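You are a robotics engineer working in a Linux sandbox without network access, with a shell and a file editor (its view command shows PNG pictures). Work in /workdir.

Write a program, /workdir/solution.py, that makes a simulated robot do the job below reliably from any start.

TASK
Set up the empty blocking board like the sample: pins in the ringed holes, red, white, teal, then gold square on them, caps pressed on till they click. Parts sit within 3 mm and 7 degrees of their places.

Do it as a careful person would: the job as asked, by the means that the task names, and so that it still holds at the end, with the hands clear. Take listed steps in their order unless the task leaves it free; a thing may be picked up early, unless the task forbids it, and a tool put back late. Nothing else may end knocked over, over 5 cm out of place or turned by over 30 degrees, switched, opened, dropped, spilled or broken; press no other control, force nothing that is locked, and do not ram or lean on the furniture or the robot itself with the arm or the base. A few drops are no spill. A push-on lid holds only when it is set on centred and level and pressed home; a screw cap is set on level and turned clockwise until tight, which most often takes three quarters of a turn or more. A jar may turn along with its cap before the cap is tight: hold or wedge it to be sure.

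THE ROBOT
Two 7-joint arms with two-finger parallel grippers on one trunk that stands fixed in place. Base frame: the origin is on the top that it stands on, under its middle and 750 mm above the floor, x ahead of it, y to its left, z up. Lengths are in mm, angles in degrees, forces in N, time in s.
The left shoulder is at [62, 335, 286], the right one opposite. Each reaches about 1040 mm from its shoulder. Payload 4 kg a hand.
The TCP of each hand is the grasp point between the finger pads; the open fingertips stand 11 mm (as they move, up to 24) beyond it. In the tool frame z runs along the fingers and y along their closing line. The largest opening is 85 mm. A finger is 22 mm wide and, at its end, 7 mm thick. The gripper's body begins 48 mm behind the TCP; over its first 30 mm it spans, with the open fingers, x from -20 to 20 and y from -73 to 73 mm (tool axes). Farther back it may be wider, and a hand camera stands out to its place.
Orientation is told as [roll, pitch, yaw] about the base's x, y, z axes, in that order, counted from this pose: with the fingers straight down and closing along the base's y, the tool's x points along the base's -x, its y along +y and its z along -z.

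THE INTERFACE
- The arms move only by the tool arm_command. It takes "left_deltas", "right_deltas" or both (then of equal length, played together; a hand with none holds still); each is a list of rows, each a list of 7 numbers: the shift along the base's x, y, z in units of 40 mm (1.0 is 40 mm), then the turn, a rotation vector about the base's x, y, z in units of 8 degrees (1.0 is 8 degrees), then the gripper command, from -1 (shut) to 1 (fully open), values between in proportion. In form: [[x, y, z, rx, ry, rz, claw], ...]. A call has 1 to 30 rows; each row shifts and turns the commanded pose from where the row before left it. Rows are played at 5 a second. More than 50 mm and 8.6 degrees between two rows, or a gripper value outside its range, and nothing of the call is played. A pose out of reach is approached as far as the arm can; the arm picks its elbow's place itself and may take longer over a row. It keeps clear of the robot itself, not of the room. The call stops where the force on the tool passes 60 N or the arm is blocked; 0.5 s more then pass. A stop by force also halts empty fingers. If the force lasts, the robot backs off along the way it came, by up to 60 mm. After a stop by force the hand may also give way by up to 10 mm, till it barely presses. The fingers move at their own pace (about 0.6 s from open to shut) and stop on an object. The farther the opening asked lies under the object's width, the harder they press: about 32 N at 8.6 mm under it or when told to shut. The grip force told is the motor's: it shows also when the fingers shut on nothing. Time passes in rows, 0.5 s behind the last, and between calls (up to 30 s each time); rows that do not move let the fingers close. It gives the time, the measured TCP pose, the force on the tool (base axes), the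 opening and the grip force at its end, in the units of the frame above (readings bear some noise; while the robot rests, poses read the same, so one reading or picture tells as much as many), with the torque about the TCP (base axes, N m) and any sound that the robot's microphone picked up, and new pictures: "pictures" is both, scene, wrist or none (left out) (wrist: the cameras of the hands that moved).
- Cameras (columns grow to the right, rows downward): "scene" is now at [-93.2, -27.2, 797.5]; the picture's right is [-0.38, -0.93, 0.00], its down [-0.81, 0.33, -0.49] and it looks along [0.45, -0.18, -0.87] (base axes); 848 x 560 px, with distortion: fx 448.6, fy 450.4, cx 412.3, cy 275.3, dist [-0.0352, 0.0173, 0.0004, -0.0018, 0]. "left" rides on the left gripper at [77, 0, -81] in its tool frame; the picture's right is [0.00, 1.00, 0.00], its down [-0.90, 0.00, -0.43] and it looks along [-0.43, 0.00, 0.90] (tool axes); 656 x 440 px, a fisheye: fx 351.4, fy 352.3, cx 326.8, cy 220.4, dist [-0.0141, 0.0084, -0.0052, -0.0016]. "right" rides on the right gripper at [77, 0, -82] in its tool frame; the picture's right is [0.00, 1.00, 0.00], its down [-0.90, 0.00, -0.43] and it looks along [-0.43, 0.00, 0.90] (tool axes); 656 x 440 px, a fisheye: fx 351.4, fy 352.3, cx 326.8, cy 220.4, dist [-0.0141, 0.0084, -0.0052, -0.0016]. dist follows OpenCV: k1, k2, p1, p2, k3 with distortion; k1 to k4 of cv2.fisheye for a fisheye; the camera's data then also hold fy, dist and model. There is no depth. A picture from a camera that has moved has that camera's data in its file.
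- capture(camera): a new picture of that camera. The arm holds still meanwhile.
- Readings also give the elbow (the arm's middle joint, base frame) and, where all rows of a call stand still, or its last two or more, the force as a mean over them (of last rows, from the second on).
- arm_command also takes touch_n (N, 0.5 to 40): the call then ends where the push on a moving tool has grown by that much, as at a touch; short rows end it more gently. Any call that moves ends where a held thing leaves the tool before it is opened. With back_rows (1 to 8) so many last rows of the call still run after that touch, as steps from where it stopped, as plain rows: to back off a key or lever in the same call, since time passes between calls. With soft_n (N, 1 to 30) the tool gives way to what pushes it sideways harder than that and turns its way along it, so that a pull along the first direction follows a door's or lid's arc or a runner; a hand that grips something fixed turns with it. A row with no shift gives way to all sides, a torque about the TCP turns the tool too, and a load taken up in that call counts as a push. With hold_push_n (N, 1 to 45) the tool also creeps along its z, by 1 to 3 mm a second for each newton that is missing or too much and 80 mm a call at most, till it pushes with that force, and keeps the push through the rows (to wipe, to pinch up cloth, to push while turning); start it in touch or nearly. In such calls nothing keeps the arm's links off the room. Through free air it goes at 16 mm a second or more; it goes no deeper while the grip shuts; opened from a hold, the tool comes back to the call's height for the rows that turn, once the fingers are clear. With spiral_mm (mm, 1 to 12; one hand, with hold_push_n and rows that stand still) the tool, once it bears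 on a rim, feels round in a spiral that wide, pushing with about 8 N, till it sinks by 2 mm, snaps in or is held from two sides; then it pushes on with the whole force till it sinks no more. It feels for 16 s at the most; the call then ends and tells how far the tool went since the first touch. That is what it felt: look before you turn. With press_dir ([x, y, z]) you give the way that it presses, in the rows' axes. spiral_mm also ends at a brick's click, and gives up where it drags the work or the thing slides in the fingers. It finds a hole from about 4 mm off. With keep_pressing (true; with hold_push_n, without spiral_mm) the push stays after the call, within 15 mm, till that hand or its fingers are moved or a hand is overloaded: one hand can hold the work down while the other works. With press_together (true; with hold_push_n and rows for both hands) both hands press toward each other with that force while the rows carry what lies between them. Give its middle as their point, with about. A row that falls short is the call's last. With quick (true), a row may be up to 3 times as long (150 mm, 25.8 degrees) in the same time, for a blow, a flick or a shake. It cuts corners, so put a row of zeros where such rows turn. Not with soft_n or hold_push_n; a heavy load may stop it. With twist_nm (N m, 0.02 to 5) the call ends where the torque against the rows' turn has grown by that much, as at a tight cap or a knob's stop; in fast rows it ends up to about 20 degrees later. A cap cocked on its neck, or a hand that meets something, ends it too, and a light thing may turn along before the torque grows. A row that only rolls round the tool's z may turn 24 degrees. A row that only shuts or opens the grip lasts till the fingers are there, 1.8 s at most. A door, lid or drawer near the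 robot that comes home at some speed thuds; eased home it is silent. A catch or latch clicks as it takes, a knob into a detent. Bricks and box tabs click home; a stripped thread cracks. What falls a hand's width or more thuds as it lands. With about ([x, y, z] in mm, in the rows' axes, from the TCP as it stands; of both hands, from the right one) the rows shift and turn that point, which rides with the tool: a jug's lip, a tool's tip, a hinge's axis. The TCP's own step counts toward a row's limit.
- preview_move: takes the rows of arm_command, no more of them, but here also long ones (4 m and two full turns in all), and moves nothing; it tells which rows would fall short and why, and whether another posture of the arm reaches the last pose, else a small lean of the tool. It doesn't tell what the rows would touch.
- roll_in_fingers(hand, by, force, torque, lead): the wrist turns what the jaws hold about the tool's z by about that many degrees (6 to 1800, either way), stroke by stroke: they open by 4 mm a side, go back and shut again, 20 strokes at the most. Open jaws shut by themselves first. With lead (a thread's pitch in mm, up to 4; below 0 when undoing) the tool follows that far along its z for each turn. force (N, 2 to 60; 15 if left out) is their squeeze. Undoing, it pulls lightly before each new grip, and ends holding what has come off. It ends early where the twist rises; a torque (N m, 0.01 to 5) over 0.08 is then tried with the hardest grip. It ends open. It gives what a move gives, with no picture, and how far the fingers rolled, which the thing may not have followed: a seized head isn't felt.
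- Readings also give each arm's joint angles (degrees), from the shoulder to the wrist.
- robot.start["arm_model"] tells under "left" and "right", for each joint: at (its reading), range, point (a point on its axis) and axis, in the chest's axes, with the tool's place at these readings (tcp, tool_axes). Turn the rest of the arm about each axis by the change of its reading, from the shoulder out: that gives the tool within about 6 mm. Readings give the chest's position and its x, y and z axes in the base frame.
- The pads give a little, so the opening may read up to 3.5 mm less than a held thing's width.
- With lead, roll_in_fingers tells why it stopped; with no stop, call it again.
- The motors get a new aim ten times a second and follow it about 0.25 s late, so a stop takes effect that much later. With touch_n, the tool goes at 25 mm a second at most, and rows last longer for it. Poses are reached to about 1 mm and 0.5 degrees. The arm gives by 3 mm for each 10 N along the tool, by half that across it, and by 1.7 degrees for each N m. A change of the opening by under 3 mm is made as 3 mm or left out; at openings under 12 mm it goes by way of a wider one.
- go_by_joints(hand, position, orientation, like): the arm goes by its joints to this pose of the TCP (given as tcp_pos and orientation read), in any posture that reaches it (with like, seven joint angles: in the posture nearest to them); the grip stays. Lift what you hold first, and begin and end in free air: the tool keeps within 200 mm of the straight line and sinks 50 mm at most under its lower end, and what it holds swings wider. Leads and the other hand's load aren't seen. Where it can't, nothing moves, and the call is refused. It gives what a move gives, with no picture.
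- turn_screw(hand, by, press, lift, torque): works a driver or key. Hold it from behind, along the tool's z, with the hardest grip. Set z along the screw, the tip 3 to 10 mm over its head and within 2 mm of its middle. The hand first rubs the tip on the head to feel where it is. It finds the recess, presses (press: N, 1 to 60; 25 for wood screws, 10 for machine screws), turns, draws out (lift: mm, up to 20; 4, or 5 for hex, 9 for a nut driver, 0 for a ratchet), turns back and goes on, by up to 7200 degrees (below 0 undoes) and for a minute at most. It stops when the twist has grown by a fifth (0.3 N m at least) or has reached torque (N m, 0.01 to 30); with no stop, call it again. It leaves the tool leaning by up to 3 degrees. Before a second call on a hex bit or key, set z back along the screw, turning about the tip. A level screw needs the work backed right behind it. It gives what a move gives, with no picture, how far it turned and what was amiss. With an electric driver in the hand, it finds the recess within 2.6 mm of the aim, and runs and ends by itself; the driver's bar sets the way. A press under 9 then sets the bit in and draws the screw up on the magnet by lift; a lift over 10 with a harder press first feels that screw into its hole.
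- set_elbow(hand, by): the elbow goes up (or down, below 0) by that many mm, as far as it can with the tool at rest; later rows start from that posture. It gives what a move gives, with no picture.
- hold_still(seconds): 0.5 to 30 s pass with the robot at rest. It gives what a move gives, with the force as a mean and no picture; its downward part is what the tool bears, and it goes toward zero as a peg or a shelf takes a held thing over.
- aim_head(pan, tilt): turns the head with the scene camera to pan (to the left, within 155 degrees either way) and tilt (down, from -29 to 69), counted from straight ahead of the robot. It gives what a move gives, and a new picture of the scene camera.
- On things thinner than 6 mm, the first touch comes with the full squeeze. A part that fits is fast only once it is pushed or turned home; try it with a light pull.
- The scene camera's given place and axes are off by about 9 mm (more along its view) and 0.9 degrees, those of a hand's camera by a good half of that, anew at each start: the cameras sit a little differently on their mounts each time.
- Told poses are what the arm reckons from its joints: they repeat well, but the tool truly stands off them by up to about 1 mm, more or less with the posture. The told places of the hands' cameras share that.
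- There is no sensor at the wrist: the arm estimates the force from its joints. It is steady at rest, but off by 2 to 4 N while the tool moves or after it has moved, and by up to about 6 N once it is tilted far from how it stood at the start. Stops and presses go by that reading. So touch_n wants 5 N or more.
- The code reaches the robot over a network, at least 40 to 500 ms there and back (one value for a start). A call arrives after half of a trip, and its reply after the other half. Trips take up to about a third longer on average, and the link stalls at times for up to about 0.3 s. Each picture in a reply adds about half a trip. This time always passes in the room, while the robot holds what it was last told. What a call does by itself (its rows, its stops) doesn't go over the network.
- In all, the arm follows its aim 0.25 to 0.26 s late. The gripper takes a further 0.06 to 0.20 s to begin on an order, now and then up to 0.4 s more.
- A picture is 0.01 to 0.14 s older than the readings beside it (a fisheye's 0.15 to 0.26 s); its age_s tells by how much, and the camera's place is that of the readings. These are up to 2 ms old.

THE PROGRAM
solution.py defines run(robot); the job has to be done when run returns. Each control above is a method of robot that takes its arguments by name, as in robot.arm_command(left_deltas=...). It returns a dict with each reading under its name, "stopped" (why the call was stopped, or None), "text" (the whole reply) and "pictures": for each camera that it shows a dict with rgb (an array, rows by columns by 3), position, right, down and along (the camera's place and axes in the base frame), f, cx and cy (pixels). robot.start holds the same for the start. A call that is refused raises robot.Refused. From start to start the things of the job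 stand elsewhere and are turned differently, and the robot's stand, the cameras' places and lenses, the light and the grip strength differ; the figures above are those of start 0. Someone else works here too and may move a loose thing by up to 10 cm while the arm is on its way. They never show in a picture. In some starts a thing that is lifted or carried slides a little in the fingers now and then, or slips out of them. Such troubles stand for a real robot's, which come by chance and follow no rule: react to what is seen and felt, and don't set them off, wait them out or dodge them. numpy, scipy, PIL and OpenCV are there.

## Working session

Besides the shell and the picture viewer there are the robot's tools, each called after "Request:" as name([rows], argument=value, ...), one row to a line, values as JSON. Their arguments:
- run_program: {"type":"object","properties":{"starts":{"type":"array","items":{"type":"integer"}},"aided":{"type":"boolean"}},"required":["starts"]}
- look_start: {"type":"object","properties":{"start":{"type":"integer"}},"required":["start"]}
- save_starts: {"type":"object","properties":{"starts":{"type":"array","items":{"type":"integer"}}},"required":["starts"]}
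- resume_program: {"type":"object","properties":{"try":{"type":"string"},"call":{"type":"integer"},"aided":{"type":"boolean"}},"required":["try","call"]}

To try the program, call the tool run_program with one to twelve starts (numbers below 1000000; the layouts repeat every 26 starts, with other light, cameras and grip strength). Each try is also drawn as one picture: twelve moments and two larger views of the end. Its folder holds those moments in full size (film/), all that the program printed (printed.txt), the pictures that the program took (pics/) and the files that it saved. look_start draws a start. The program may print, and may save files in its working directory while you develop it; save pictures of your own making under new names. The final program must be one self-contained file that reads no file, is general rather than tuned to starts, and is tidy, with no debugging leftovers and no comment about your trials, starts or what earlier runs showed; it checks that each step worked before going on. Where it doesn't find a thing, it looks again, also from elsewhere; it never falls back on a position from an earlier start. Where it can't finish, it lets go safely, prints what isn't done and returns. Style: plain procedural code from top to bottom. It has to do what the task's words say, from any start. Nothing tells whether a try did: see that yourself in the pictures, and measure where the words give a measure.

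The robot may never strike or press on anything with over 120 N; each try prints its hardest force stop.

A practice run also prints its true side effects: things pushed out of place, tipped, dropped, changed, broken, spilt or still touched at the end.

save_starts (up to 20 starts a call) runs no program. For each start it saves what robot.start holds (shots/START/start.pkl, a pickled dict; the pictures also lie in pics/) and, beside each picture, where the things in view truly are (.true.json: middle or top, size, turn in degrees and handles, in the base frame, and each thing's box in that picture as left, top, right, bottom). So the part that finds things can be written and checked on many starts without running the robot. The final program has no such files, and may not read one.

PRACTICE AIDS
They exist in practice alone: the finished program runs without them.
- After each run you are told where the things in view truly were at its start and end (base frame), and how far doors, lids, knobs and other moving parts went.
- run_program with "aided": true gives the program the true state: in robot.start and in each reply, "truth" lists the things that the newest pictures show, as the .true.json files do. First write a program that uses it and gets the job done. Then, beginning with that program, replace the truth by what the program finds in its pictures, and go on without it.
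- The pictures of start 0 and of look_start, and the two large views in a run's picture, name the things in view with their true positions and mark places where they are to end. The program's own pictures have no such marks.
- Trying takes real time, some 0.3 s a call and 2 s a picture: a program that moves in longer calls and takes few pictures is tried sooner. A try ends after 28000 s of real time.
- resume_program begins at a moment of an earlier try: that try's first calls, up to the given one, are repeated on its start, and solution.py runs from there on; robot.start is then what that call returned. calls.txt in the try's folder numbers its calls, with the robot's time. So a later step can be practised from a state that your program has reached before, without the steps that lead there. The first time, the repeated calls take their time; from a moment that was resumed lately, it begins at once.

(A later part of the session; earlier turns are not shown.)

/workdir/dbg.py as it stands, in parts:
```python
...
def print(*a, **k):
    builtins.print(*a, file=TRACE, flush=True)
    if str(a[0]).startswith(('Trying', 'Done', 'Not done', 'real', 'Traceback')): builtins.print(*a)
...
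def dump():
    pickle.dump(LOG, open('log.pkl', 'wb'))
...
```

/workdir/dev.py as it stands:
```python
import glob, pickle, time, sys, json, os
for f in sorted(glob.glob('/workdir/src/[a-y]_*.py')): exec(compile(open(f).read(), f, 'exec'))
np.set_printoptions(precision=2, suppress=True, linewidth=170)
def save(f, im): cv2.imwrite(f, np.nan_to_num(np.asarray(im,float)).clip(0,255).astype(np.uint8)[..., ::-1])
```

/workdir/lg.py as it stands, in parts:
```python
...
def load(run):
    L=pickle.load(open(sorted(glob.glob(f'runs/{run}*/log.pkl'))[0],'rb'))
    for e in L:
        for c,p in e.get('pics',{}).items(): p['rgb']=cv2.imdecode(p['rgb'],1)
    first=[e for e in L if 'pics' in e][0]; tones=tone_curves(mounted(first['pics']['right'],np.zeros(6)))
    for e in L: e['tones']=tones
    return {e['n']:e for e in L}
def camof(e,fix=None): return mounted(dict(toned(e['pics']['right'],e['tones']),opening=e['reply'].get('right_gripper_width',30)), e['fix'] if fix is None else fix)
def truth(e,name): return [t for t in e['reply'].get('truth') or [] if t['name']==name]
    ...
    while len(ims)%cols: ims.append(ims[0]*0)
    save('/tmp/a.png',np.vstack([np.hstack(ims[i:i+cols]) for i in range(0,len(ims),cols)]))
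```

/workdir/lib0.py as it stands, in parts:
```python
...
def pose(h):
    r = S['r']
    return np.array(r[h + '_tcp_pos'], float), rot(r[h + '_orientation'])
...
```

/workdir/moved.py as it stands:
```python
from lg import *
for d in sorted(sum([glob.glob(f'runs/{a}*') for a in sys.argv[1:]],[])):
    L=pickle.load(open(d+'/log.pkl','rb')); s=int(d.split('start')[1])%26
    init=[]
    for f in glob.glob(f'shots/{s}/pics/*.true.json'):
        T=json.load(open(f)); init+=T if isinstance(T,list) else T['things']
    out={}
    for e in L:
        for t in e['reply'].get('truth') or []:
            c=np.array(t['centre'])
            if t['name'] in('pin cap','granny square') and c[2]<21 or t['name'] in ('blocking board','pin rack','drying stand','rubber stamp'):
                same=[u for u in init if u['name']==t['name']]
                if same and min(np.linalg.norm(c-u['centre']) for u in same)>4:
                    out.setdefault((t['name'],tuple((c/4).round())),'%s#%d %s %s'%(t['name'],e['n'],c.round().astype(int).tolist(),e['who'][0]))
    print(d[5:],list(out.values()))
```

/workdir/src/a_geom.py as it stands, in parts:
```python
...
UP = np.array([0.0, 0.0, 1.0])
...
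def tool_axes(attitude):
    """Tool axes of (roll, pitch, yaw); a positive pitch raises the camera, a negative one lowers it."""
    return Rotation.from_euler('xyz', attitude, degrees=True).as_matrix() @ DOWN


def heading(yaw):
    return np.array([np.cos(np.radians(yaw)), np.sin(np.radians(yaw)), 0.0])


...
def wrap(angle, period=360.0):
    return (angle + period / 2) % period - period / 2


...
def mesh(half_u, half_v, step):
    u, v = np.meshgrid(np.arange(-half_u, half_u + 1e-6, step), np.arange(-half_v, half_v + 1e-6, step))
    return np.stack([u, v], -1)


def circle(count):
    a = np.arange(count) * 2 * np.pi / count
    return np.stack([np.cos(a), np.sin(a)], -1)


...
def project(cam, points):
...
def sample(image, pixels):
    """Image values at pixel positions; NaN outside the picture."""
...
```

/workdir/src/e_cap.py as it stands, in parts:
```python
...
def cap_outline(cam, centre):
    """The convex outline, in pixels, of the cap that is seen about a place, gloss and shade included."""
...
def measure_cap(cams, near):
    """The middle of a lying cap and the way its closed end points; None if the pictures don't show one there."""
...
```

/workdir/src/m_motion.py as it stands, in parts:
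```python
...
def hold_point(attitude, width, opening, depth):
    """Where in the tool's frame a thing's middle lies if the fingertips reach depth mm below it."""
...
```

```bash
cd /workdir && python3 stats.py 018 | cut -c1-220; python3 moved.py 018 | grep -v "\[\]$"; grep -E "^(cap|Trying|in hand \[[^]]*\] \[)|grasp_cap/look|take_cap/look|mount_cap/view_board/look" runs/018_start209/trace.txt | cut -c1-110 | sed -n '9,24p'; grep -E "^thread" runs/018_start209/trace.txt | tail -19 | awk '{printf "%.1f ", $NF}'; echo; grep -E "^(cap|Trying)|take_cap/look" runs/018_start230/trace.txt | cut -c1-110 | head -16
```

```text
018_start209 pecks 114 stackq 0.69 elbow 418 F 5 swings 12 refused 0 prev 0 regr 3 {'snap': 2} []
018_start210 pecks 11 stackq 0.66 elbow 473 F 20 swings 24 refused 1 prev 0 regr 5 {'snap': 4} []
018_start216 pecks 0 stackq 0.67 elbow 473 F 5 swings 12 refused 0 prev 0 regr 4 {'snap': 4} ['pin#81 [1, 0, -12] t1']
018_start222 pecks 0 stackq 0.70 elbow 452 F 20 swings 10 refused 0 prev 1 regr 6 {'snap': 4} []
018_start223 pecks 0 stackq 0.65 elbow 441 F 22 swings 15 refused 0 prev 0 regr 5 {'snap': 4} []
018_start224 pecks 0 stackq 0.67 elbow 435 F 20 swings 16 refused 0 prev 0 regr 4 {'snap': 4} []
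018_start225 pecks 0 stackq 0.72 elbow 407 F 5 swings 14 refused 0 prev 0 regr 5 {'snap': 4} ['cap#375 [-1, 1, -3] t80']
018_start226 pecks 0 stackq 0.66 elbow 447 F 5 swings 16 refused 0 prev 0 regr 6 {'snap': 4} []
018_start227 pecks 4 stackq 0.75 elbow 475 F 5 swings 15 refused 0 prev 0 regr 4 {'snap': 4} []
018_start228 pecks 0 stackq 0.71 elbow 478 F 4 swings 15 refused 0 prev 0 regr 4 {'snap': 4} ['pin#44 [0, 1, -9] t0', 'pin#62 [0, 0, -9] t1', 'cap#330 [-1, 1, -4] t3']
018_start229 pecks 0 stackq 0.71 elbow 425 F 21 swings 11 refused 0 prev 0 regr 4 {'snap': 4} []
018_start230 pecks 0 stackq 0.72 elbow 432 F 7 swings 36 refused 0 prev 1 regr 6 {'snap': 1} ['cap#311 [-3, 6, 0] t92']
018_start209 ['pin cap#212 [459, -85, 7] lay_on_rack']
018_start210 ['pin cap#371 [362, -85, 7] lay_on_rack']
018_start223 ['pin cap#213 [654, -124, 7] lay_on_rack']
018_start230 ['pin cap#307 [279, -119, 7] lay_on_rack']
  #252 capture mount_cap/view_board/look
in hand [-0.35  0.57] [-0.15] 0.2282362103507598
cap [672.36  66.62   4.34] [673.23  66.89  -5.78   0.82] [0.48, 0.64, 1.27, 1.35, 1.43, 1.48]
  #275 capture lay_on_rack/grasp_cap/look
  #288 capture mount_cap/take_cap/look
cap [564.82 -32.21  27.  ] [565.27 -30.56 279.81  -0.2 ] [0.13, 0.13, 0.62, 0.62, 1.33, 1.35]
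  #291 capture take_cap/grasp_cap/look
  #298 capture mount_cap/view_board/look
in hand [-0.52  0.39] [-0.05] 0.2650848653641427
cap [ 446.62 -298.66    6.43] [ 447.2  -298.29   64.93    0.59] [0.4, 0.71, 1.41, 1.52, 1.53, 1.57]
  #322 capture lay_on_rack/grasp_cap/look
  #335 capture mount_cap/take_cap/look
cap [564.82 -32.21  27.  ] [568.07 -27.68 110.13  -0.58] [0.66, 0.66, 0.71, 0.71, 1.36, 1.49]
  #339 capture take_cap/grasp_cap/look
  #346 capture mount_cap/view_board/look
in hand [-0.83  0.36] [0.05] 0.21601878350788592
-1.5 -1.3 -1.2 -1.4 -1.5 -1.3 -1.3 -1.5 -1.3 -1.3 -1.4 -1.1 -1.6 -1.4 -1.3 -1.5 -1.4 -1.3 -1.3 
cap [644.53 -95.63   4.61] [644.45 -95.22  46.73   1.27] [1.01, 1.02, 1.21, 1.53, 1.55, 1.61]
cap [ 470.25 -119.91    3.16] [ 470.11 -120.4   209.53    1.67] [1.14, 1.18, 1.2, 1.22, 1.63, 1.67]
cap [715.03  -9.92   9.51] [713.93  -6.91  67.78   0.97] [0.77, 0.82, 0.82, 1.44, 1.57, 1.58]
  #247 capture mount_cap/take_cap/look
cap [551.71 -33.88  27.  ] [552.4  -33.21 134.2   -1.17] [0.83, 0.85, 1.11, 1.11, 1.36, 1.91]
  #265 capture mount_cap/take_cap/look
cap [551.71 -33.88  27.  ] [555.15 -37.86  21.95  -1.32] [0.74, 0.75, 0.9, 0.91, 1.02, 1.5]
  #283 capture mount_cap/take_cap/look
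cap [551.71 -33.88  27.  ] [553.54 -34.41  30.93  -2.11] [1.07, 1.07, 1.17, 1.17, 2.2, 2.23]
Trying again: the cap did not stay on the rack.
cap [553.59 -36.05  31.79] [553.92 -35.38  25.33  -3.  ] [1.57, 1.57, 1.63, 1.63, 2.63, 2.68]
cap [ 284.05 -124.72   11.57] [ 283.38 -123.07  316.57    1.97] [0.79, 0.79, 0.95, 0.95, 1.44, 1.55]
  #318 capture mount_cap/take_cap/look
cap [551.71 -33.88  27.  ] [554.46 -34.72  27.58  -1.96] [1.05, 1.05, 1.15, 1.15, 2.17, 2.2]
Trying again: the cap did not stay on the rack.
cap [554.39 -35.9   31.84] [554.7  -35.35  27.25  -2.74] [1.45, 1.45, 1.58, 1.58, 2.55, 2.58]
```

```bash
cd /workdir && cat > capv.py <<'E'
from lg import *
# capv.py cols run:n ... : crops round the true cap nearest the picture's middle, with outline
cols=int(sys.argv[1]); ims=[]; cache={}
for a in sys.argv[2:]:
    run,n=a.split(':')
    if run not in cache: cache={run:load(run)}
    e=cache[run][int(n)]; cam=camof(e)
    t=min(truth(e,'pin cap'),key=lambda t:np.linalg.norm(project(cam,np.array(t['centre']))-[327,220])); c=np.array(t['centre'],float)
    sc=cam['f']/np.linalg.norm(c-cam['eye']); p=project(cam,c); pl=mesh(18,18,0.15)
    im=np.nan_to_num(sample(cam['rgb'],p+pl*sc)).astype(np.uint8).copy()
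    o=cap_outline(cam,c)
    if o is not None:
        for q in cv2.approxPolyDP(((o-p)/sc+18).astype(np.float32)/0.15,0.5,True)[:,0]: cv2.circle(im,tuple(q.round().astype(int)),1,(0,255,0),-1)
    cv2.putText(im,a[4:],(4,14),0,0.45,(0,128,255),1); ims.append(im)
while len(ims)%cols: ims.append(ims[0]*0)
save('/tmp/a.png',np.vstack([np.hstack(ims[i:i+cols]) for i in range(0,len(ims),cols)]))
E
grep "find_cap/look_at/look" runs/018_start230/trace.txt | head -6 | awk '{print $1}' | paste -sd' '; python3 capv.py 5 018_start209:288 018_start209:335 018_start209:339 018_start209:346 018_start230:247 018_start230:265 018_start230:283 018_start230:318 $(grep "find_cap/look_at/look" runs/018_start230/trace.txt | head -2 | awk '{print "018_start230:" substr($1,2)}')
```

```text
#209 #213 #217 #221 #225 #229
```

View /tmp/a.png

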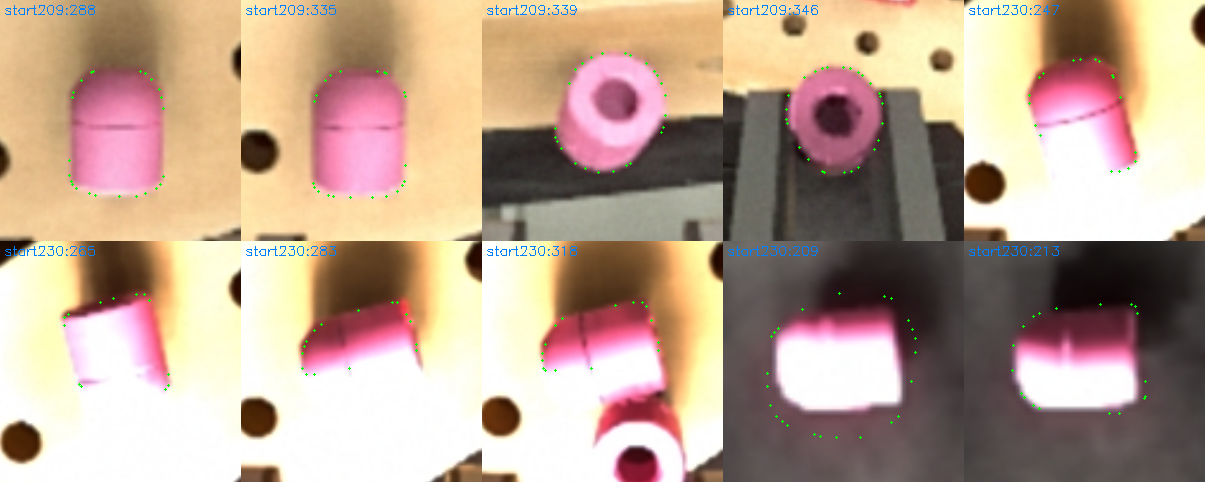

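```bash
cd /workdir && cat > mkcaps.py <<'E'
from lg import *
import re
D=[];E=[]
def slim(cam):
    c={k:v for k,v in cam.items() if k not in('told','rgb')}; c['png']=cv2.imencode('.png',cam['rgb'])[1]; return c
for d in sorted(sum([glob.glob(f'runs/{a}*') for a in sys.argv[1:]],[])):
    run=d[5:]; L=load(run+'/'[:0]); caps=[]
    for line in open(d+'/trace.txt'):
        m=re.match(r'\s+#(\d+) capture (\S+)',line)
        if m:
            caps.append((int(m[1]),m[2]))
            if m[2] in('take_cap/grasp_cap/look','mount_cap/view_board/look'):
                e=L[int(m[1])]; pose=e['state']['aim']
                mid=e['at']+e['axes']@e['state']['point'] if 'mount' in m[2] else pose[0]-20*UP+tool_axes(pose[1])@hold_point(pose[1],14,23,6)
                ts=truth(e,'pin cap')
                if ts: E.append(dict(run=run,n=e['n'],cam=slim(camof(e)),mid=mid,held='mount' in m[2],yaw=pose[1][2],t=min(ts,key=lambda t:np.linalg.norm(t['centre']-mid))))
        m=re.match(r'cap \[([^]]*)\]',line)
        if m:
            near=np.array(m[1].split(),float); use=caps[-1:] if 'take_cap/look' in caps[-1][1] else caps[-2:]
            ts=truth(L[use[-1][0]],'pin cap')
            if ts: D.append(dict(run=run,n=use[-1][0],cams=[slim(camof(L[n])) for n,_ in use],near=near,t=min(ts,key=lambda t:np.linalg.norm(t['centre']-near))))
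pickle.dump((D,E),open('caps.pkl','wb')); print(len(D),len(E))
E
sed -i "s|glob.glob(f'runs/{run}\*/log.pkl'))\[0\],'rb'))|glob.glob(f'runs/{run}/log.pkl') or glob.glob(f'runs/{run}*/log.pkl'))[0],'rb'))|" lg.py; python3 mkcaps.py 015 016 018; cat > tcap.py <<'E'
from dev import *
import builtins
D,E=pickle.load(open('caps.pkl','rb'))
def fat(c): return dict(c,rgb=cv2.imdecode(c['png'],1))
if __name__=='__main__':
    import dev; last=[]
    measure_cap.__globals__['print']=lambda *a: last.append(a)
    rows=[]
    for i,d in enumerate(D):
        last.clear(); r=measure_cap([fat(c) for c in d['cams']],d['near']); t=d['t']
        if abs(t['tilt']-90)>10: print(i,d['run'],d['n'],'tilt',t['tilt'],r, last and last[0][3]); continue
        if r is None: print(i,d['run'],d['n'],len(d['cams']),'None',last and last[0][3]); continue
        e=r[0]-t['centre']; a=e@heading(r[1]); s=e@heading(r[1]+90); dy=wrap(r[1]-t['yaw'])
        rows.append((len(d['cams']),a,s,dy,last[0][3][0]))
        if np.hypot(a,s)>2.6 or abs(dy)>8: print(i,d['run'],d['n'],len(d['cams']),'along %.1f side %.1f dyaw %.0f'%(a,s,dy),last[0][3])
    rows=np.array(rows)
    for k in (1,2):
        q=rows[rows[:,0]==k]; print(k,len(q),np.percentile(np.abs(q[:,1:]),[50,90],axis=0).round(2).tolist())
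E
time python3 tcap.py | cut -c1-120
```

```text
277 210
1 015_start0 249 1 along -0.3 side -0.6 dyaw 90 [0.15, 0.15, 0.67, 0.67, 1.21, 1.3]
3 015_start0 297 1 along 0.3 side 0.1 dyaw -90 [0.15, 0.15, 0.66, 0.66, 1.35, 1.35]
5 015_start0 342 1 along -0.3 side 0.4 dyaw 89 [0.14, 0.14, 0.67, 0.67, 1.37, 1.37]
7 015_start0 387 1 along 0.6 side 0.2 dyaw -91 [0.15, 0.15, 0.62, 0.62, 1.32, 1.35]
9 015_start12 236 1 along -1.5 side 0.2 dyaw 90 [0.13, 0.13, 0.64, 0.64, 1.31, 1.32]
11 015_start12 280 1 along -1.4 side 0.2 dyaw -91 [0.13, 0.13, 0.64, 0.64, 1.29, 1.29]
13 015_start12 326 1 along -1.2 side 0.2 dyaw 89 [0.11, 0.11, 0.68, 0.68, 1.32, 1.33]
15 015_start12 378 1 along -1.5 side 0.5 dyaw 89 [0.16, 0.16, 0.62, 0.62, 1.29, 1.32]
16 015_start5 222 2 None [0.95, 1.04, 1.24, 1.24, 1.33, 1.33]
18 015_start5 246 1 along 1.1 side 0.6 dyaw 90 [0.19, 0.19, 0.66, 0.66, 1.2, 1.28]
19 015_start5 260 2 along 1.2 side 0.7 dyaw 91 [0.27, 0.27, 0.64, 0.64, 1.41, 1.47]
20 015_start5 277 1 along 0.6 side 1.3 dyaw 90 [0.19, 0.19, 0.66, 0.66, 1.21, 1.32]
21 015_start5 290 2 along 1.0 side 1.4 dyaw 92 [0.35, 0.35, 0.71, 0.71, 1.42, 1.49]
22 015_start5 307 1 along 1.3 side 0.9 dyaw 90 [0.17, 0.17, 0.69, 0.69, 1.23, 1.32]
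23 015_start5 320 2 None [0.96, 0.96, 1.05, 1.05, 1.67, 1.69]
25 015_start5 345 1 along 0.6 side 0.9 dyaw -89 [0.22, 0.22, 0.67, 0.67, 1.21, 1.34]
26 015_start5 363 1 along 0.3 side -0.7 dyaw -91 [0.15, 0.15, 0.73, 0.73, 1.26, 1.28]
27 015_start5 395 2 None [0.95, 0.95, 1.2, 1.22, 1.53, 1.64]
29 015_start5 419 1 along 0.1 side -0.9 dyaw -91 [0.17, 0.17, 0.73, 0.73, 1.3, 1.35]
30 015_start5 451 2 None [1.18, 1.18, 1.42, 1.45, 1.66, 1.77]
31 015_start5 463 2 along 1.5 side 0.9 dyaw 92 [0.3, 0.3, 0.72, 0.72, 1.39, 1.47]
32 015_start5 479 1 along 1.2 side 0.7 dyaw 90 [0.17, 0.17, 0.66, 0.66, 1.24, 1.28]
33 015_start5 492 2 along 1.4 side 0.7 dyaw 91 [0.24, 0.24, 0.68, 0.68, 1.4, 1.49]
34 015_start5 509 1 along 0.9 side 0.9 dyaw 90 [0.19, 0.19, 0.66, 0.66, 1.21, 1.33]
35 015_start5 522 2 along 1.2 side 1.0 dyaw 91 [0.35, 0.35, 0.69, 0.69, 1.41, 1.48]
36 015_start5 539 1 along 0.3 side 0.5 dyaw 90 [0.18, 0.18, 0.67, 0.67, 1.24, 1.3]
37 015_start5 552 2 along 0.6 side 0.7 dyaw 91 [0.22, 0.22, 0.66, 0.66, 1.38, 1.44]
38 015_start5 569 1 along 0.8 side 0.7 dyaw 89 [0.19, 0.19, 0.66, 0.66, 1.22, 1.31]
39 015_start5 582 2 along 0.7 side 0.8 dyaw 91 [0.28, 0.28, 0.65, 0.65, 1.37, 1.45]
40 015_start5 599 1 along 0.7 side 1.1 dyaw 90 [0.21, 0.21, 0.58, 0.58, 1.21, 1.27]
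41 015_start5 612 2 along 1.6 side 0.8 dyaw 92 [0.76, 0.76, 0.91, 0.91, 1.53, 1.6]
42 015_start5 629 1 along 1.8 side 0.7 dyaw 89 [0.18, 0.18, 0.66, 0.66, 1.23, 1.27]
44 015_start6 243 1 along 1.3 side -0.4 dyaw 90 [0.22, 0.22, 0.68, 0.68, 1.27, 1.32]
45 015_start6 261 1 along -0.5 side -0.8 dyaw 89 [0.19, 0.19, 0.68, 0.68, 1.38, 1.48]
46 015_start6 289 2 None [0.99, 1.03, 1.39, 1.39, 1.63, 1.65]
48 015_start6 314 1 along -1.3 side -0.6 dyaw -88 [0.21, 0.21, 0.62, 0.62, 1.4, 1.41]
49 015_start6 347 2 None [1.07, 1.18, 1.47, 1.52, 1.56, 1.63]
51 015_start6 378 1 along -0.6 side -0.7 dyaw -91 [0.21, 0.21, 0.68, 1.38, 1.43, 1.52]
53 015_start6 429 2 along -0.8 side -0.5 dyaw -91 [0.37, 0.69, 1.46, 1.47, 1.57, 1.58]
54 015_start6 448 1 along -0.5 side -1.2 dyaw -92 [0.21, 0.21, 0.64, 0.65, 1.36, 1.49]
56 016_start101 238 1 along -1.2 side 0.9 dyaw -87 [0.25, 0.25, 0.66, 0.66, 1.39, 1.39]
58 016_start101 283 1 along -1.1 side 0.5 dyaw 92 [0.18, 0.18, 0.66, 0.66, 1.34, 1.36]
60 016_start101 330 1 along -0.5 side 0.6 dyaw 89 [0.18, 0.18, 0.71, 0.71, 1.35, 1.38]
62 016_start101 375 1 along -0.8 side 0.3 dyaw -88 [0.27, 0.27, 0.67, 0.67, 1.32, 1.34]
63 016_start103 218 2 along 0.7 side 1.9 dyaw 178 [0.58, 0.58, 0.61, 0.61, 1.26, 1.28]
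64 016_start103 236 1 along -1.6 side 0.0 dyaw -90 [0.15, 0.15, 0.58, 0.58, 1.34, 1.42]
65 016_start103 254 1 along 2.1 side -0.5 dyaw -88 [0.25, 0.51, 1.48, 1.49, 1.5, 1.52]
66 016_start103 283 2 along 4.0 side -1.5 dyaw -178 [0.83, 0.83, 0.96, 0.96, 1.55, 1.64]
67 016_start103 301 1 along -0.6 side 1.5 dyaw 90 [0.15, 0.15, 0.58, 0.58, 1.25, 1.29]
69 016_start103 349 1 along 1.5 side -1.5 dyaw -88 [0.22, 0.22, 0.53, 0.53, 1.48, 1.51]
70 016_start103 386 2 along 1.6 side 1.5 dyaw -11 [0.69, 0.83, 1.24, 1.29, 1.32, 1.33]
71 016_start103 403 1 along 2.2 side -1.0 dyaw 91 [0.33, 0.55, 1.3, 1.31, 1.4, 1.42]
73 016_start107 228 1 along -0.8 side -0.2 dyaw 92 [0.17, 0.17, 0.61, 0.61, 1.35, 1.38]
75 016_start107 277 1 along -1.3 side -0.6 dyaw 92 [0.18, 0.18, 0.57, 0.57, 1.34, 1.36]
77 016_start107 329 1 along 1.6 side -1.0 dyaw -90 [0.17, 0.61, 1.2, 1.39, 1.4, 1.55]
79 016_start107 377 1 along 1.4 side -1.1 dyaw -89 [0.15, 0.61, 1.22, 1.35, 1.38, 1.54]
81 016_start108 238 1 along 0.6 side -1.2 dyaw -91 [0.13, 0.13, 0.71, 0.71, 1.34, 1.34]
83 016_start108 284 1 along 1.4 side 0.7 dyaw -91 [0.14, 0.14, 0.65, 1.21, 1.31, 1.43]
85 016_start108 332 1 along 0.1 side -1.4 dyaw 89 [0.17, 0.17, 0.71, 0.71, 1.32, 1.34]
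87 016_start108 386 1 along 0.5 side -2.1 dyaw -89 [0.24, 0.56, 1.44, 1.44, 1.48, 1.5]
89 016_start111 238 1 along -0.2 side 0.7 dyaw 90 [0.17, 0.17, 0.58, 1.35, 1.44, 1.45]
91 016_start111 285 1 along -0.0 side 0.6 dyaw -91 [0.27, 0.27, 0.5, 0.5, 1.36, 1.48]
93 016_start111 331 1 along 0.4 side 0.3 dyaw -91 [0.21, 0.21, 0.57, 1.34, 1.46, 1.49]
95 016_start111 377 1 along -0.2 side 0.8 dyaw -91 [0.24, 0.24, 0.54, 0.54, 1.46, 1.47]
97 016_start113 236 1 along 1.1 side -0.1 dyaw 88 [0.18, 0.18, 0.62, 0.62, 1.35, 1.41]
99 016_start113 283 1 along 0.2 side -0.2 dyaw 87 [0.19, 0.59, 1.44, 1.47, 1.48, 1.53]
101 016_start113 327 1 along 0.4 side 0.6 dyaw 87 [0.17, 0.62, 1.46, 1.5, 1.51, 1.55]
103 016_start113 370 1 along 1.6 side -0.1 dyaw -94 [0.18, 0.61, 1.31, 1.44, 1.48, 1.49]
105 016_start114 230 1 along 1.4 side 0.5 dyaw 90 [0.21, 0.56, 1.22, 1.33, 1.41, 1.53]
107 016_start114 278 1 along -0.2 side -1.2 dyaw -90 [0.15, 0.15, 0.68, 0.68, 1.37, 1.41]
109 016_start114 322 1 along -0.5 side -0.9 dyaw 88 [0.17, 0.64, 1.3, 1.42, 1.49, 1.53]
110 016_start114 349 2 None [0.91, 0.91, 1.05, 1.52, 1.53, 1.59]
112 016_start114 378 1 along -0.4 side -0.1 dyaw 91 [0.17, 0.17, 0.61, 0.61, 1.33, 1.34]
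113 016_start114 396 1 along -1.2 side -0.7 dyaw 86 [0.2, 0.6, 1.31, 1.42, 1.5, 1.51]
115 016_start115 238 1 along 0.3 side 0.0 dyaw -88 [0.3, 0.3, 0.56, 0.56, 1.39, 1.4]
117 016_start115 285 1 along 0.1 side 0.5 dyaw -88 [0.24, 0.24, 0.59, 0.59, 1.41, 1.43]
119 016_start115 332 1 along 0.5 side 0.8 dyaw 89 [0.12, 0.12, 0.65, 0.65, 1.29, 1.3]
121 016_start115 377 1 along 0.4 side 0.2 dyaw 89 [0.12, 0.12, 0.66, 0.67, 1.31, 1.34]
123 016_start116 258 1 along -1.2 side -0.3 dyaw 88 [0.18, 0.18, 0.62, 0.63, 1.34, 1.41]
125 016_start116 305 1 along -1.1 side 0.1 dyaw -91 [0.18, 0.18, 0.63, 0.63, 1.33, 1.43]
127 016_start116 352 1 along -0.7 side -0.4 dyaw -91 [0.16, 0.16, 0.62, 0.62, 1.32, 1.37]
129 016_start116 407 1 along -0.9 side -0.6 dyaw 89 [0.19, 0.19, 0.63, 0.63, 1.33, 1.39]
131 016_start117 226 1 along 0.5 side 0.3 dyaw -92 [0.26, 0.26, 0.59, 0.6, 1.28, 1.3]
133 016_start117 274 1 along 0.1 side -0.8 dyaw 92 [0.22, 0.22, 0.6, 0.6, 1.42, 1.44]
135 016_start117 319 1 along -0.7 side -0.7 dyaw 86 [0.18, 0.56, 1.48, 1.53, 1.55, 1.6]
137 016_start117 365 1 along -0.6 side -0.5 dyaw 89 [0.15, 0.15, 0.63, 0.63, 1.39, 1.5]
140 018_start209 243 1 along -0.5 side 0.7 dyaw 92 [0.16, 0.16, 0.6, 0.6, 1.35, 1.36]
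142 018_start209 288 1 along -1.4 side 0.5 dyaw 90 [0.12, 0.12, 0.61, 0.61, 1.34, 1.35]
144 018_start209 335 1 along 2.5 side 0.1 dyaw 99 [0.66, 0.66, 0.71, 0.71, 1.36, 1.5]
146 018_start210 260 1 along 0.2 side -0.7 dyaw 89 [0.17, 0.17, 0.62, 0.62, 1.28, 1.32]
147 018_start210 274 2 along 0.6 side -0.9 dyaw 90 [0.41, 0.41, 0.64, 0.64, 1.26, 1.28]
148 018_start210 292 1 along -0.8 side 0.7 dyaw 89 [0.14, 0.14, 0.64, 0.64, 1.35, 1.37]
150 018_start210 339 1 along -1.1 side -0.2 dyaw 91 [0.14, 0.14, 0.6, 0.6, 1.3, 1.32]
152 018_start210 390 2 along 0.9 side -0.0 dyaw -90 [0.41, 0.42, 0.56, 0.56, 1.38, 1.42]
153 018_start210 407 1 along 0.4 side -1.6 dyaw -91 [0.21, 0.69, 1.26, 1.37, 1.38, 1.49]
155 018_start210 467 1 along 1.0 side -1.1 dyaw -90 [0.18, 0.61, 1.25, 1.42, 1.44, 1.56]
157 018_start216 227 1 along -1.1 side -0.9 dyaw -92 [0.14, 0.63, 1.3, 1.45, 1.47, 1.52]
159 018_start216 274 1 along -0.6 side -0.3 dyaw -93 [0.2, 0.59, 1.29, 1.43, 1.47, 1.47]
161 018_start216 320 1 along -0.3 side -1.5 dyaw 93 [0.22, 0.22, 0.63, 0.63, 1.38, 1.39]
163 018_start216 365 1 along -0.7 side -0.0 dyaw -93 [0.18, 0.62, 1.27, 1.46, 1.47, 1.51]
165 018_start222 231 1 along 0.3 side -1.5 dyaw -91 [0.15, 0.15, 0.66, 0.66, 1.25, 1.29]
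166 018_start222 249 1 along -0.9 side 0.3 dyaw -92 [0.19, 0.65, 1.44, 1.52, 1.53, 1.59]
167 018_start222 267 1 along -0.1 side 0.2 dyaw -93 [0.19, 0.65, 1.43, 1.52, 1.52, 1.6]
169 018_start222 314 1 along -0.4 side -0.0 dyaw -93 [0.24, 0.63, 1.42, 1.48, 1.55, 1.61]
171 018_start222 360 1 along -0.5 side 0.7 dyaw -93 [0.19, 0.63, 1.42, 1.5, 1.51, 1.58]
173 018_start222 404 1 along -0.8 side 0.2 dyaw 86 [0.2, 0.62, 1.43, 1.49, 1.52, 1.59]
176 018_start223 245 1 along 1.3 side -0.0 dyaw 90 [0.17, 0.17, 0.58, 0.58, 1.22, 1.22]
177 018_start223 263 1 along -0.8 side -0.3 dyaw 91 [0.26, 0.26, 0.73, 0.73, 1.18, 1.19]
179 018_start223 309 1 along -1.1 side 0.4 dyaw -89 [0.17, 0.17, 0.69, 0.69, 1.34, 1.36]
180 018_start223 342 2 along -0.0 side -0.4 dyaw -90 [0.34, 0.34, 0.63, 0.63, 1.38, 1.44]
181 018_start223 360 1 along -1.1 side -0.4 dyaw -92 [0.18, 0.65, 1.47, 1.51, 1.54, 1.58]
183 018_start223 412 1 along -1.4 side -0.1 dyaw 92 [0.18, 0.18, 0.63, 0.63, 1.3, 1.35]
185 018_start224 229 1 along -0.4 side 1.4 dyaw 92 [0.18, 0.18, 0.61, 0.61, 1.43, 1.43]
187 018_start224 275 1 along -0.5 side 0.8 dyaw -89 [0.22, 0.22, 0.61, 0.61, 1.43, 1.47]
189 018_start224 322 1 along -0.6 side 1.6 dyaw -88 [0.2, 0.2, 0.58, 0.58, 1.39, 1.4]
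191 018_start224 369 1 along -0.3 side 1.5 dyaw -88 [0.23, 0.23, 0.59, 0.59, 1.47, 1.5]
192 018_start225 210 2 along 1.8 side -0.2 dyaw -180 [0.46, 0.46, 0.66, 0.66, 1.25, 1.29]
193 018_start225 228 1 along -0.3 side -0.4 dyaw 84 [0.36, 0.36, 0.55, 0.55, 1.3, 1.33]
194 018_start225 256 2 along 1.5 side -0.2 dyaw 178 [0.64, 0.64, 0.79, 0.79, 1.52, 1.53]
195 018_start225 272 1 along 1.0 side 0.4 dyaw 89 [0.25, 0.25, 0.51, 0.51, 1.3, 1.33]
196 018_start225 290 1 along 0.1 side -0.1 dyaw 89 [0.16, 0.16, 0.71, 0.71, 1.39, 1.39]
198 018_start225 335 1 along -0.6 side -0.4 dyaw -90 [0.2, 0.21, 0.74, 0.74, 1.43, 1.46]
200 018_start225 382 1 along 0.2 side -0.2 dyaw -90 [0.18, 0.18, 0.73, 0.73, 1.39, 1.4]
201 018_start226 207 2 along 0.0 side 0.4 dyaw 178 [0.82, 0.82, 0.83, 0.83, 1.58, 1.59]
202 018_start226 225 1 along 1.4 side 0.7 dyaw -91 [0.22, 0.22, 0.58, 0.58, 1.37, 1.38]
203 018_start226 243 1 along -0.7 side -0.9 dyaw -88 [0.27, 0.27, 0.59, 0.59, 1.33, 1.37]
205 018_start226 289 1 along -0.6 side -0.3 dyaw -88 [0.24, 0.24, 0.56, 0.56, 1.38, 1.41]
207 018_start226 336 1 along -1.5 side -0.8 dyaw -88 [0.23, 0.23, 0.55, 1.31, 1.36, 1.42]
209 018_start226 389 1 along 1.1 side -1.4 dyaw 87 [0.15, 0.15, 0.65, 0.65, 1.25, 1.26]
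210 018_start226 405 1 along 0.7 side -1.2 dyaw 89 [0.17, 0.17, 0.68, 0.68, 1.24, 1.26]
212 018_start227 241 1 along -0.5 side -0.5 dyaw -91 [0.11, 0.11, 0.67, 0.67, 1.27, 1.28]
214 018_start227 288 1 along -0.8 side 0.6 dyaw -91 [0.13, 0.13, 0.68, 0.68, 1.27, 1.3]
216 018_start227 335 1 along -0.7 side -0.4 dyaw 91 [0.17, 0.17, 0.62, 0.62, 1.26, 1.28]
218 018_start227 380 1 along -0.5 side -0.5 dyaw 91 [0.21, 0.21, 0.58, 0.58, 1.28, 1.29]
220 018_start228 228 1 along -0.6 side 0.6 dyaw 90 [0.15, 0.15, 0.65, 0.65, 1.3, 1.31]
222 018_start228 274 1 along -0.2 side 0.7 dyaw -91 [0.14, 0.14, 0.71, 0.71, 1.36, 1.39]
224 018_start228 321 1 along 0.2 side 0.6 dyaw -93 [0.39, 0.4, 0.7, 0.71, 1.05, 1.05]
226 018_start228 366 1 along 0.4 side 0.5 dyaw 93 [0.28, 0.28, 0.48, 0.48, 1.37, 1.39]
228 018_start229 225 1 along -1.0 side -1.0 dyaw 88 [0.16, 0.64, 1.33, 1.46, 1.48, 1.54]
230 018_start229 270 1 along -0.6 side -0.4 dyaw 89 [0.14, 0.66, 1.47, 1.47, 1.55, 1.56]
232 018_start229 316 1 along -0.3 side -0.7 dyaw -92 [0.17, 0.6, 1.46, 1.46, 1.51, 1.52]
234 018_start229 369 1 along 1.2 side 0.9 dyaw -90 [0.16, 0.16, 0.63, 0.63, 1.26, 1.31]
235 018_start230 213 2 None [1.01, 1.02, 1.21, 1.54, 1.55, 1.61]
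236 018_start230 221 2 None [1.14, 1.18, 1.2, 1.22, 1.63, 1.67]
238 018_start230 247 1 along 0.3 side 0.6 dyaw 108 [0.83, 0.85, 1.11, 1.11, 1.36, 1.91]
239 018_start230 265 1 along 0.4 side -2.2 dyaw 176 [0.74, 0.75, 0.9, 0.91, 1.02, 1.5]
240 018_start230 283 1 None [1.07, 1.07, 1.17, 1.17, 2.2, 2.23]
241 018_start230 292 2 None [1.57, 1.57, 1.63, 1.63, 2.63, 2.68]
242 018_start230 300 2 along 1.1 side 0.9 dyaw 166 [0.78, 0.79, 0.94, 0.94, 1.44, 1.55]
243 018_start230 318 1 None [1.05, 1.05, 1.16, 1.16, 2.17, 2.21]
244 018_start230 328 2 None [1.44, 1.44, 1.57, 1.57, 2.55, 2.57]
245 018_start230 340 2 None [1.61, 1.61, 1.66, 1.66, 1.66, 2.69]
246 018_start230 348 2 None [0.93, 0.94, 1.09, 1.1, 1.53, 1.54]
248 018_start230 374 1 along 1.2 side -0.4 dyaw 91 [0.64, 0.64, 0.86, 1.09, 1.16, 1.55]
249 018_start230 406 tilt 180 None [3.26, 3.26, 3.33, 3.34, 3.72, 3.78]
251 018_start230 433 1 None [1.15, 1.15, 1.35, 1.35, 1.35, 2.32]
252 018_start230 443 2 None [1.92, 1.92, 2.05, 2.06, 2.48, 2.56]
253 018_start230 455 2 None [1.45, 1.45, 1.54, 1.54, 1.54, 2.53]
254 018_start230 492 tilt 180 None [2.54, 2.54, 2.54, 2.54, 2.55, 2.63]
255 018_start230 500 2 None [4.06, 4.06, 4.13, 4.13, 4.35, 4.41]
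256 018_start230 508 2 None [1.53, 1.53, 1.7, 1.7, 1.71, 2.31]
257 018_start230 524 tilt 180 None [1.57, 1.58, 1.59, 1.63, 1.94, 1.97]
258 018_start230 532 2 None [1.79, 1.79, 1.92, 1.92, 1.93, 2.44]
259 018_start230 561 tilt 180 None [2.44, 2.44, 2.45, 2.45, 2.46, 2.56]
260 018_start230 569 2 None [1.79, 1.79, 2.04, 2.04, 2.52, 2.69]
261 018_start230 581 2 None [1.94, 1.94, 2.02, 2.02, 2.03, 2.49]
262 018_start230 594 tilt 180 None [3.25, 3.25, 3.33, 3.33, 3.69, 3.74]
263 018_start230 602 2 None [1.87, 1.87, 2.01, 2.01, 2.01, 2.5]
264 018_start230 615 2 None [1.54, 1.6, 1.98, 1.99, 2.07, 2.09]
265 018_start230 644 tilt 180 None [2.06, 2.06, 2.09, 2.09, 2.17, 2.24]
266 018_start230 652 2 None [2.2, 2.2, 2.35, 2.35, 2.99, 3.01]
267 018_start230 668 tilt 180 None [3.51, 3.51, 3.6, 3.6, 3.91, 3.96]
268 018_start230 676 2 None [1.97, 1.97, 2.09, 2.09, 2.09, 2.59]
269 018_start230 689 2 None [1.58, 1.66, 2.03, 2.04, 2.05, 2.16]
270 018_start230 710 tilt 180 None [1.97, 1.97, 2.02, 2.03, 2.25, 2.32]
271 018_start230 718 tilt 180 None [2.08, 2.09, 2.13, 2.14, 2.23, 2.33]
272 018_start230 734 2 None [1.5, 1.5, 1.59, 1.59, 1.59, 2.6]
273 018_start230 742 tilt 180 None [3.29, 3.29, 3.38, 3.39, 3.72, 3.77]
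274 018_start230 771 tilt 180 None [2.37, 2.37, 2.37, 2.37, 2.4, 2.47]
275 018_start230 779 2 None [4.12, 4.12, 4.22, 4.24, 4.24, 4.55]
276 018_start230 791 2 None [1.64, 1.64, 1.83, 1.83, 1.83, 2.38]
1 120 [[0.65, 0.59, 90.2, 0.18], [1.41, 1.34, 92.36, 0.26]]
2 115 [[0.67, 0.55, 1.53, 0.4], [1.38, 1.25, 90.77, 0.76]]
real	1m8.676s
user	1m8.197s
sys	0m0.678s
```

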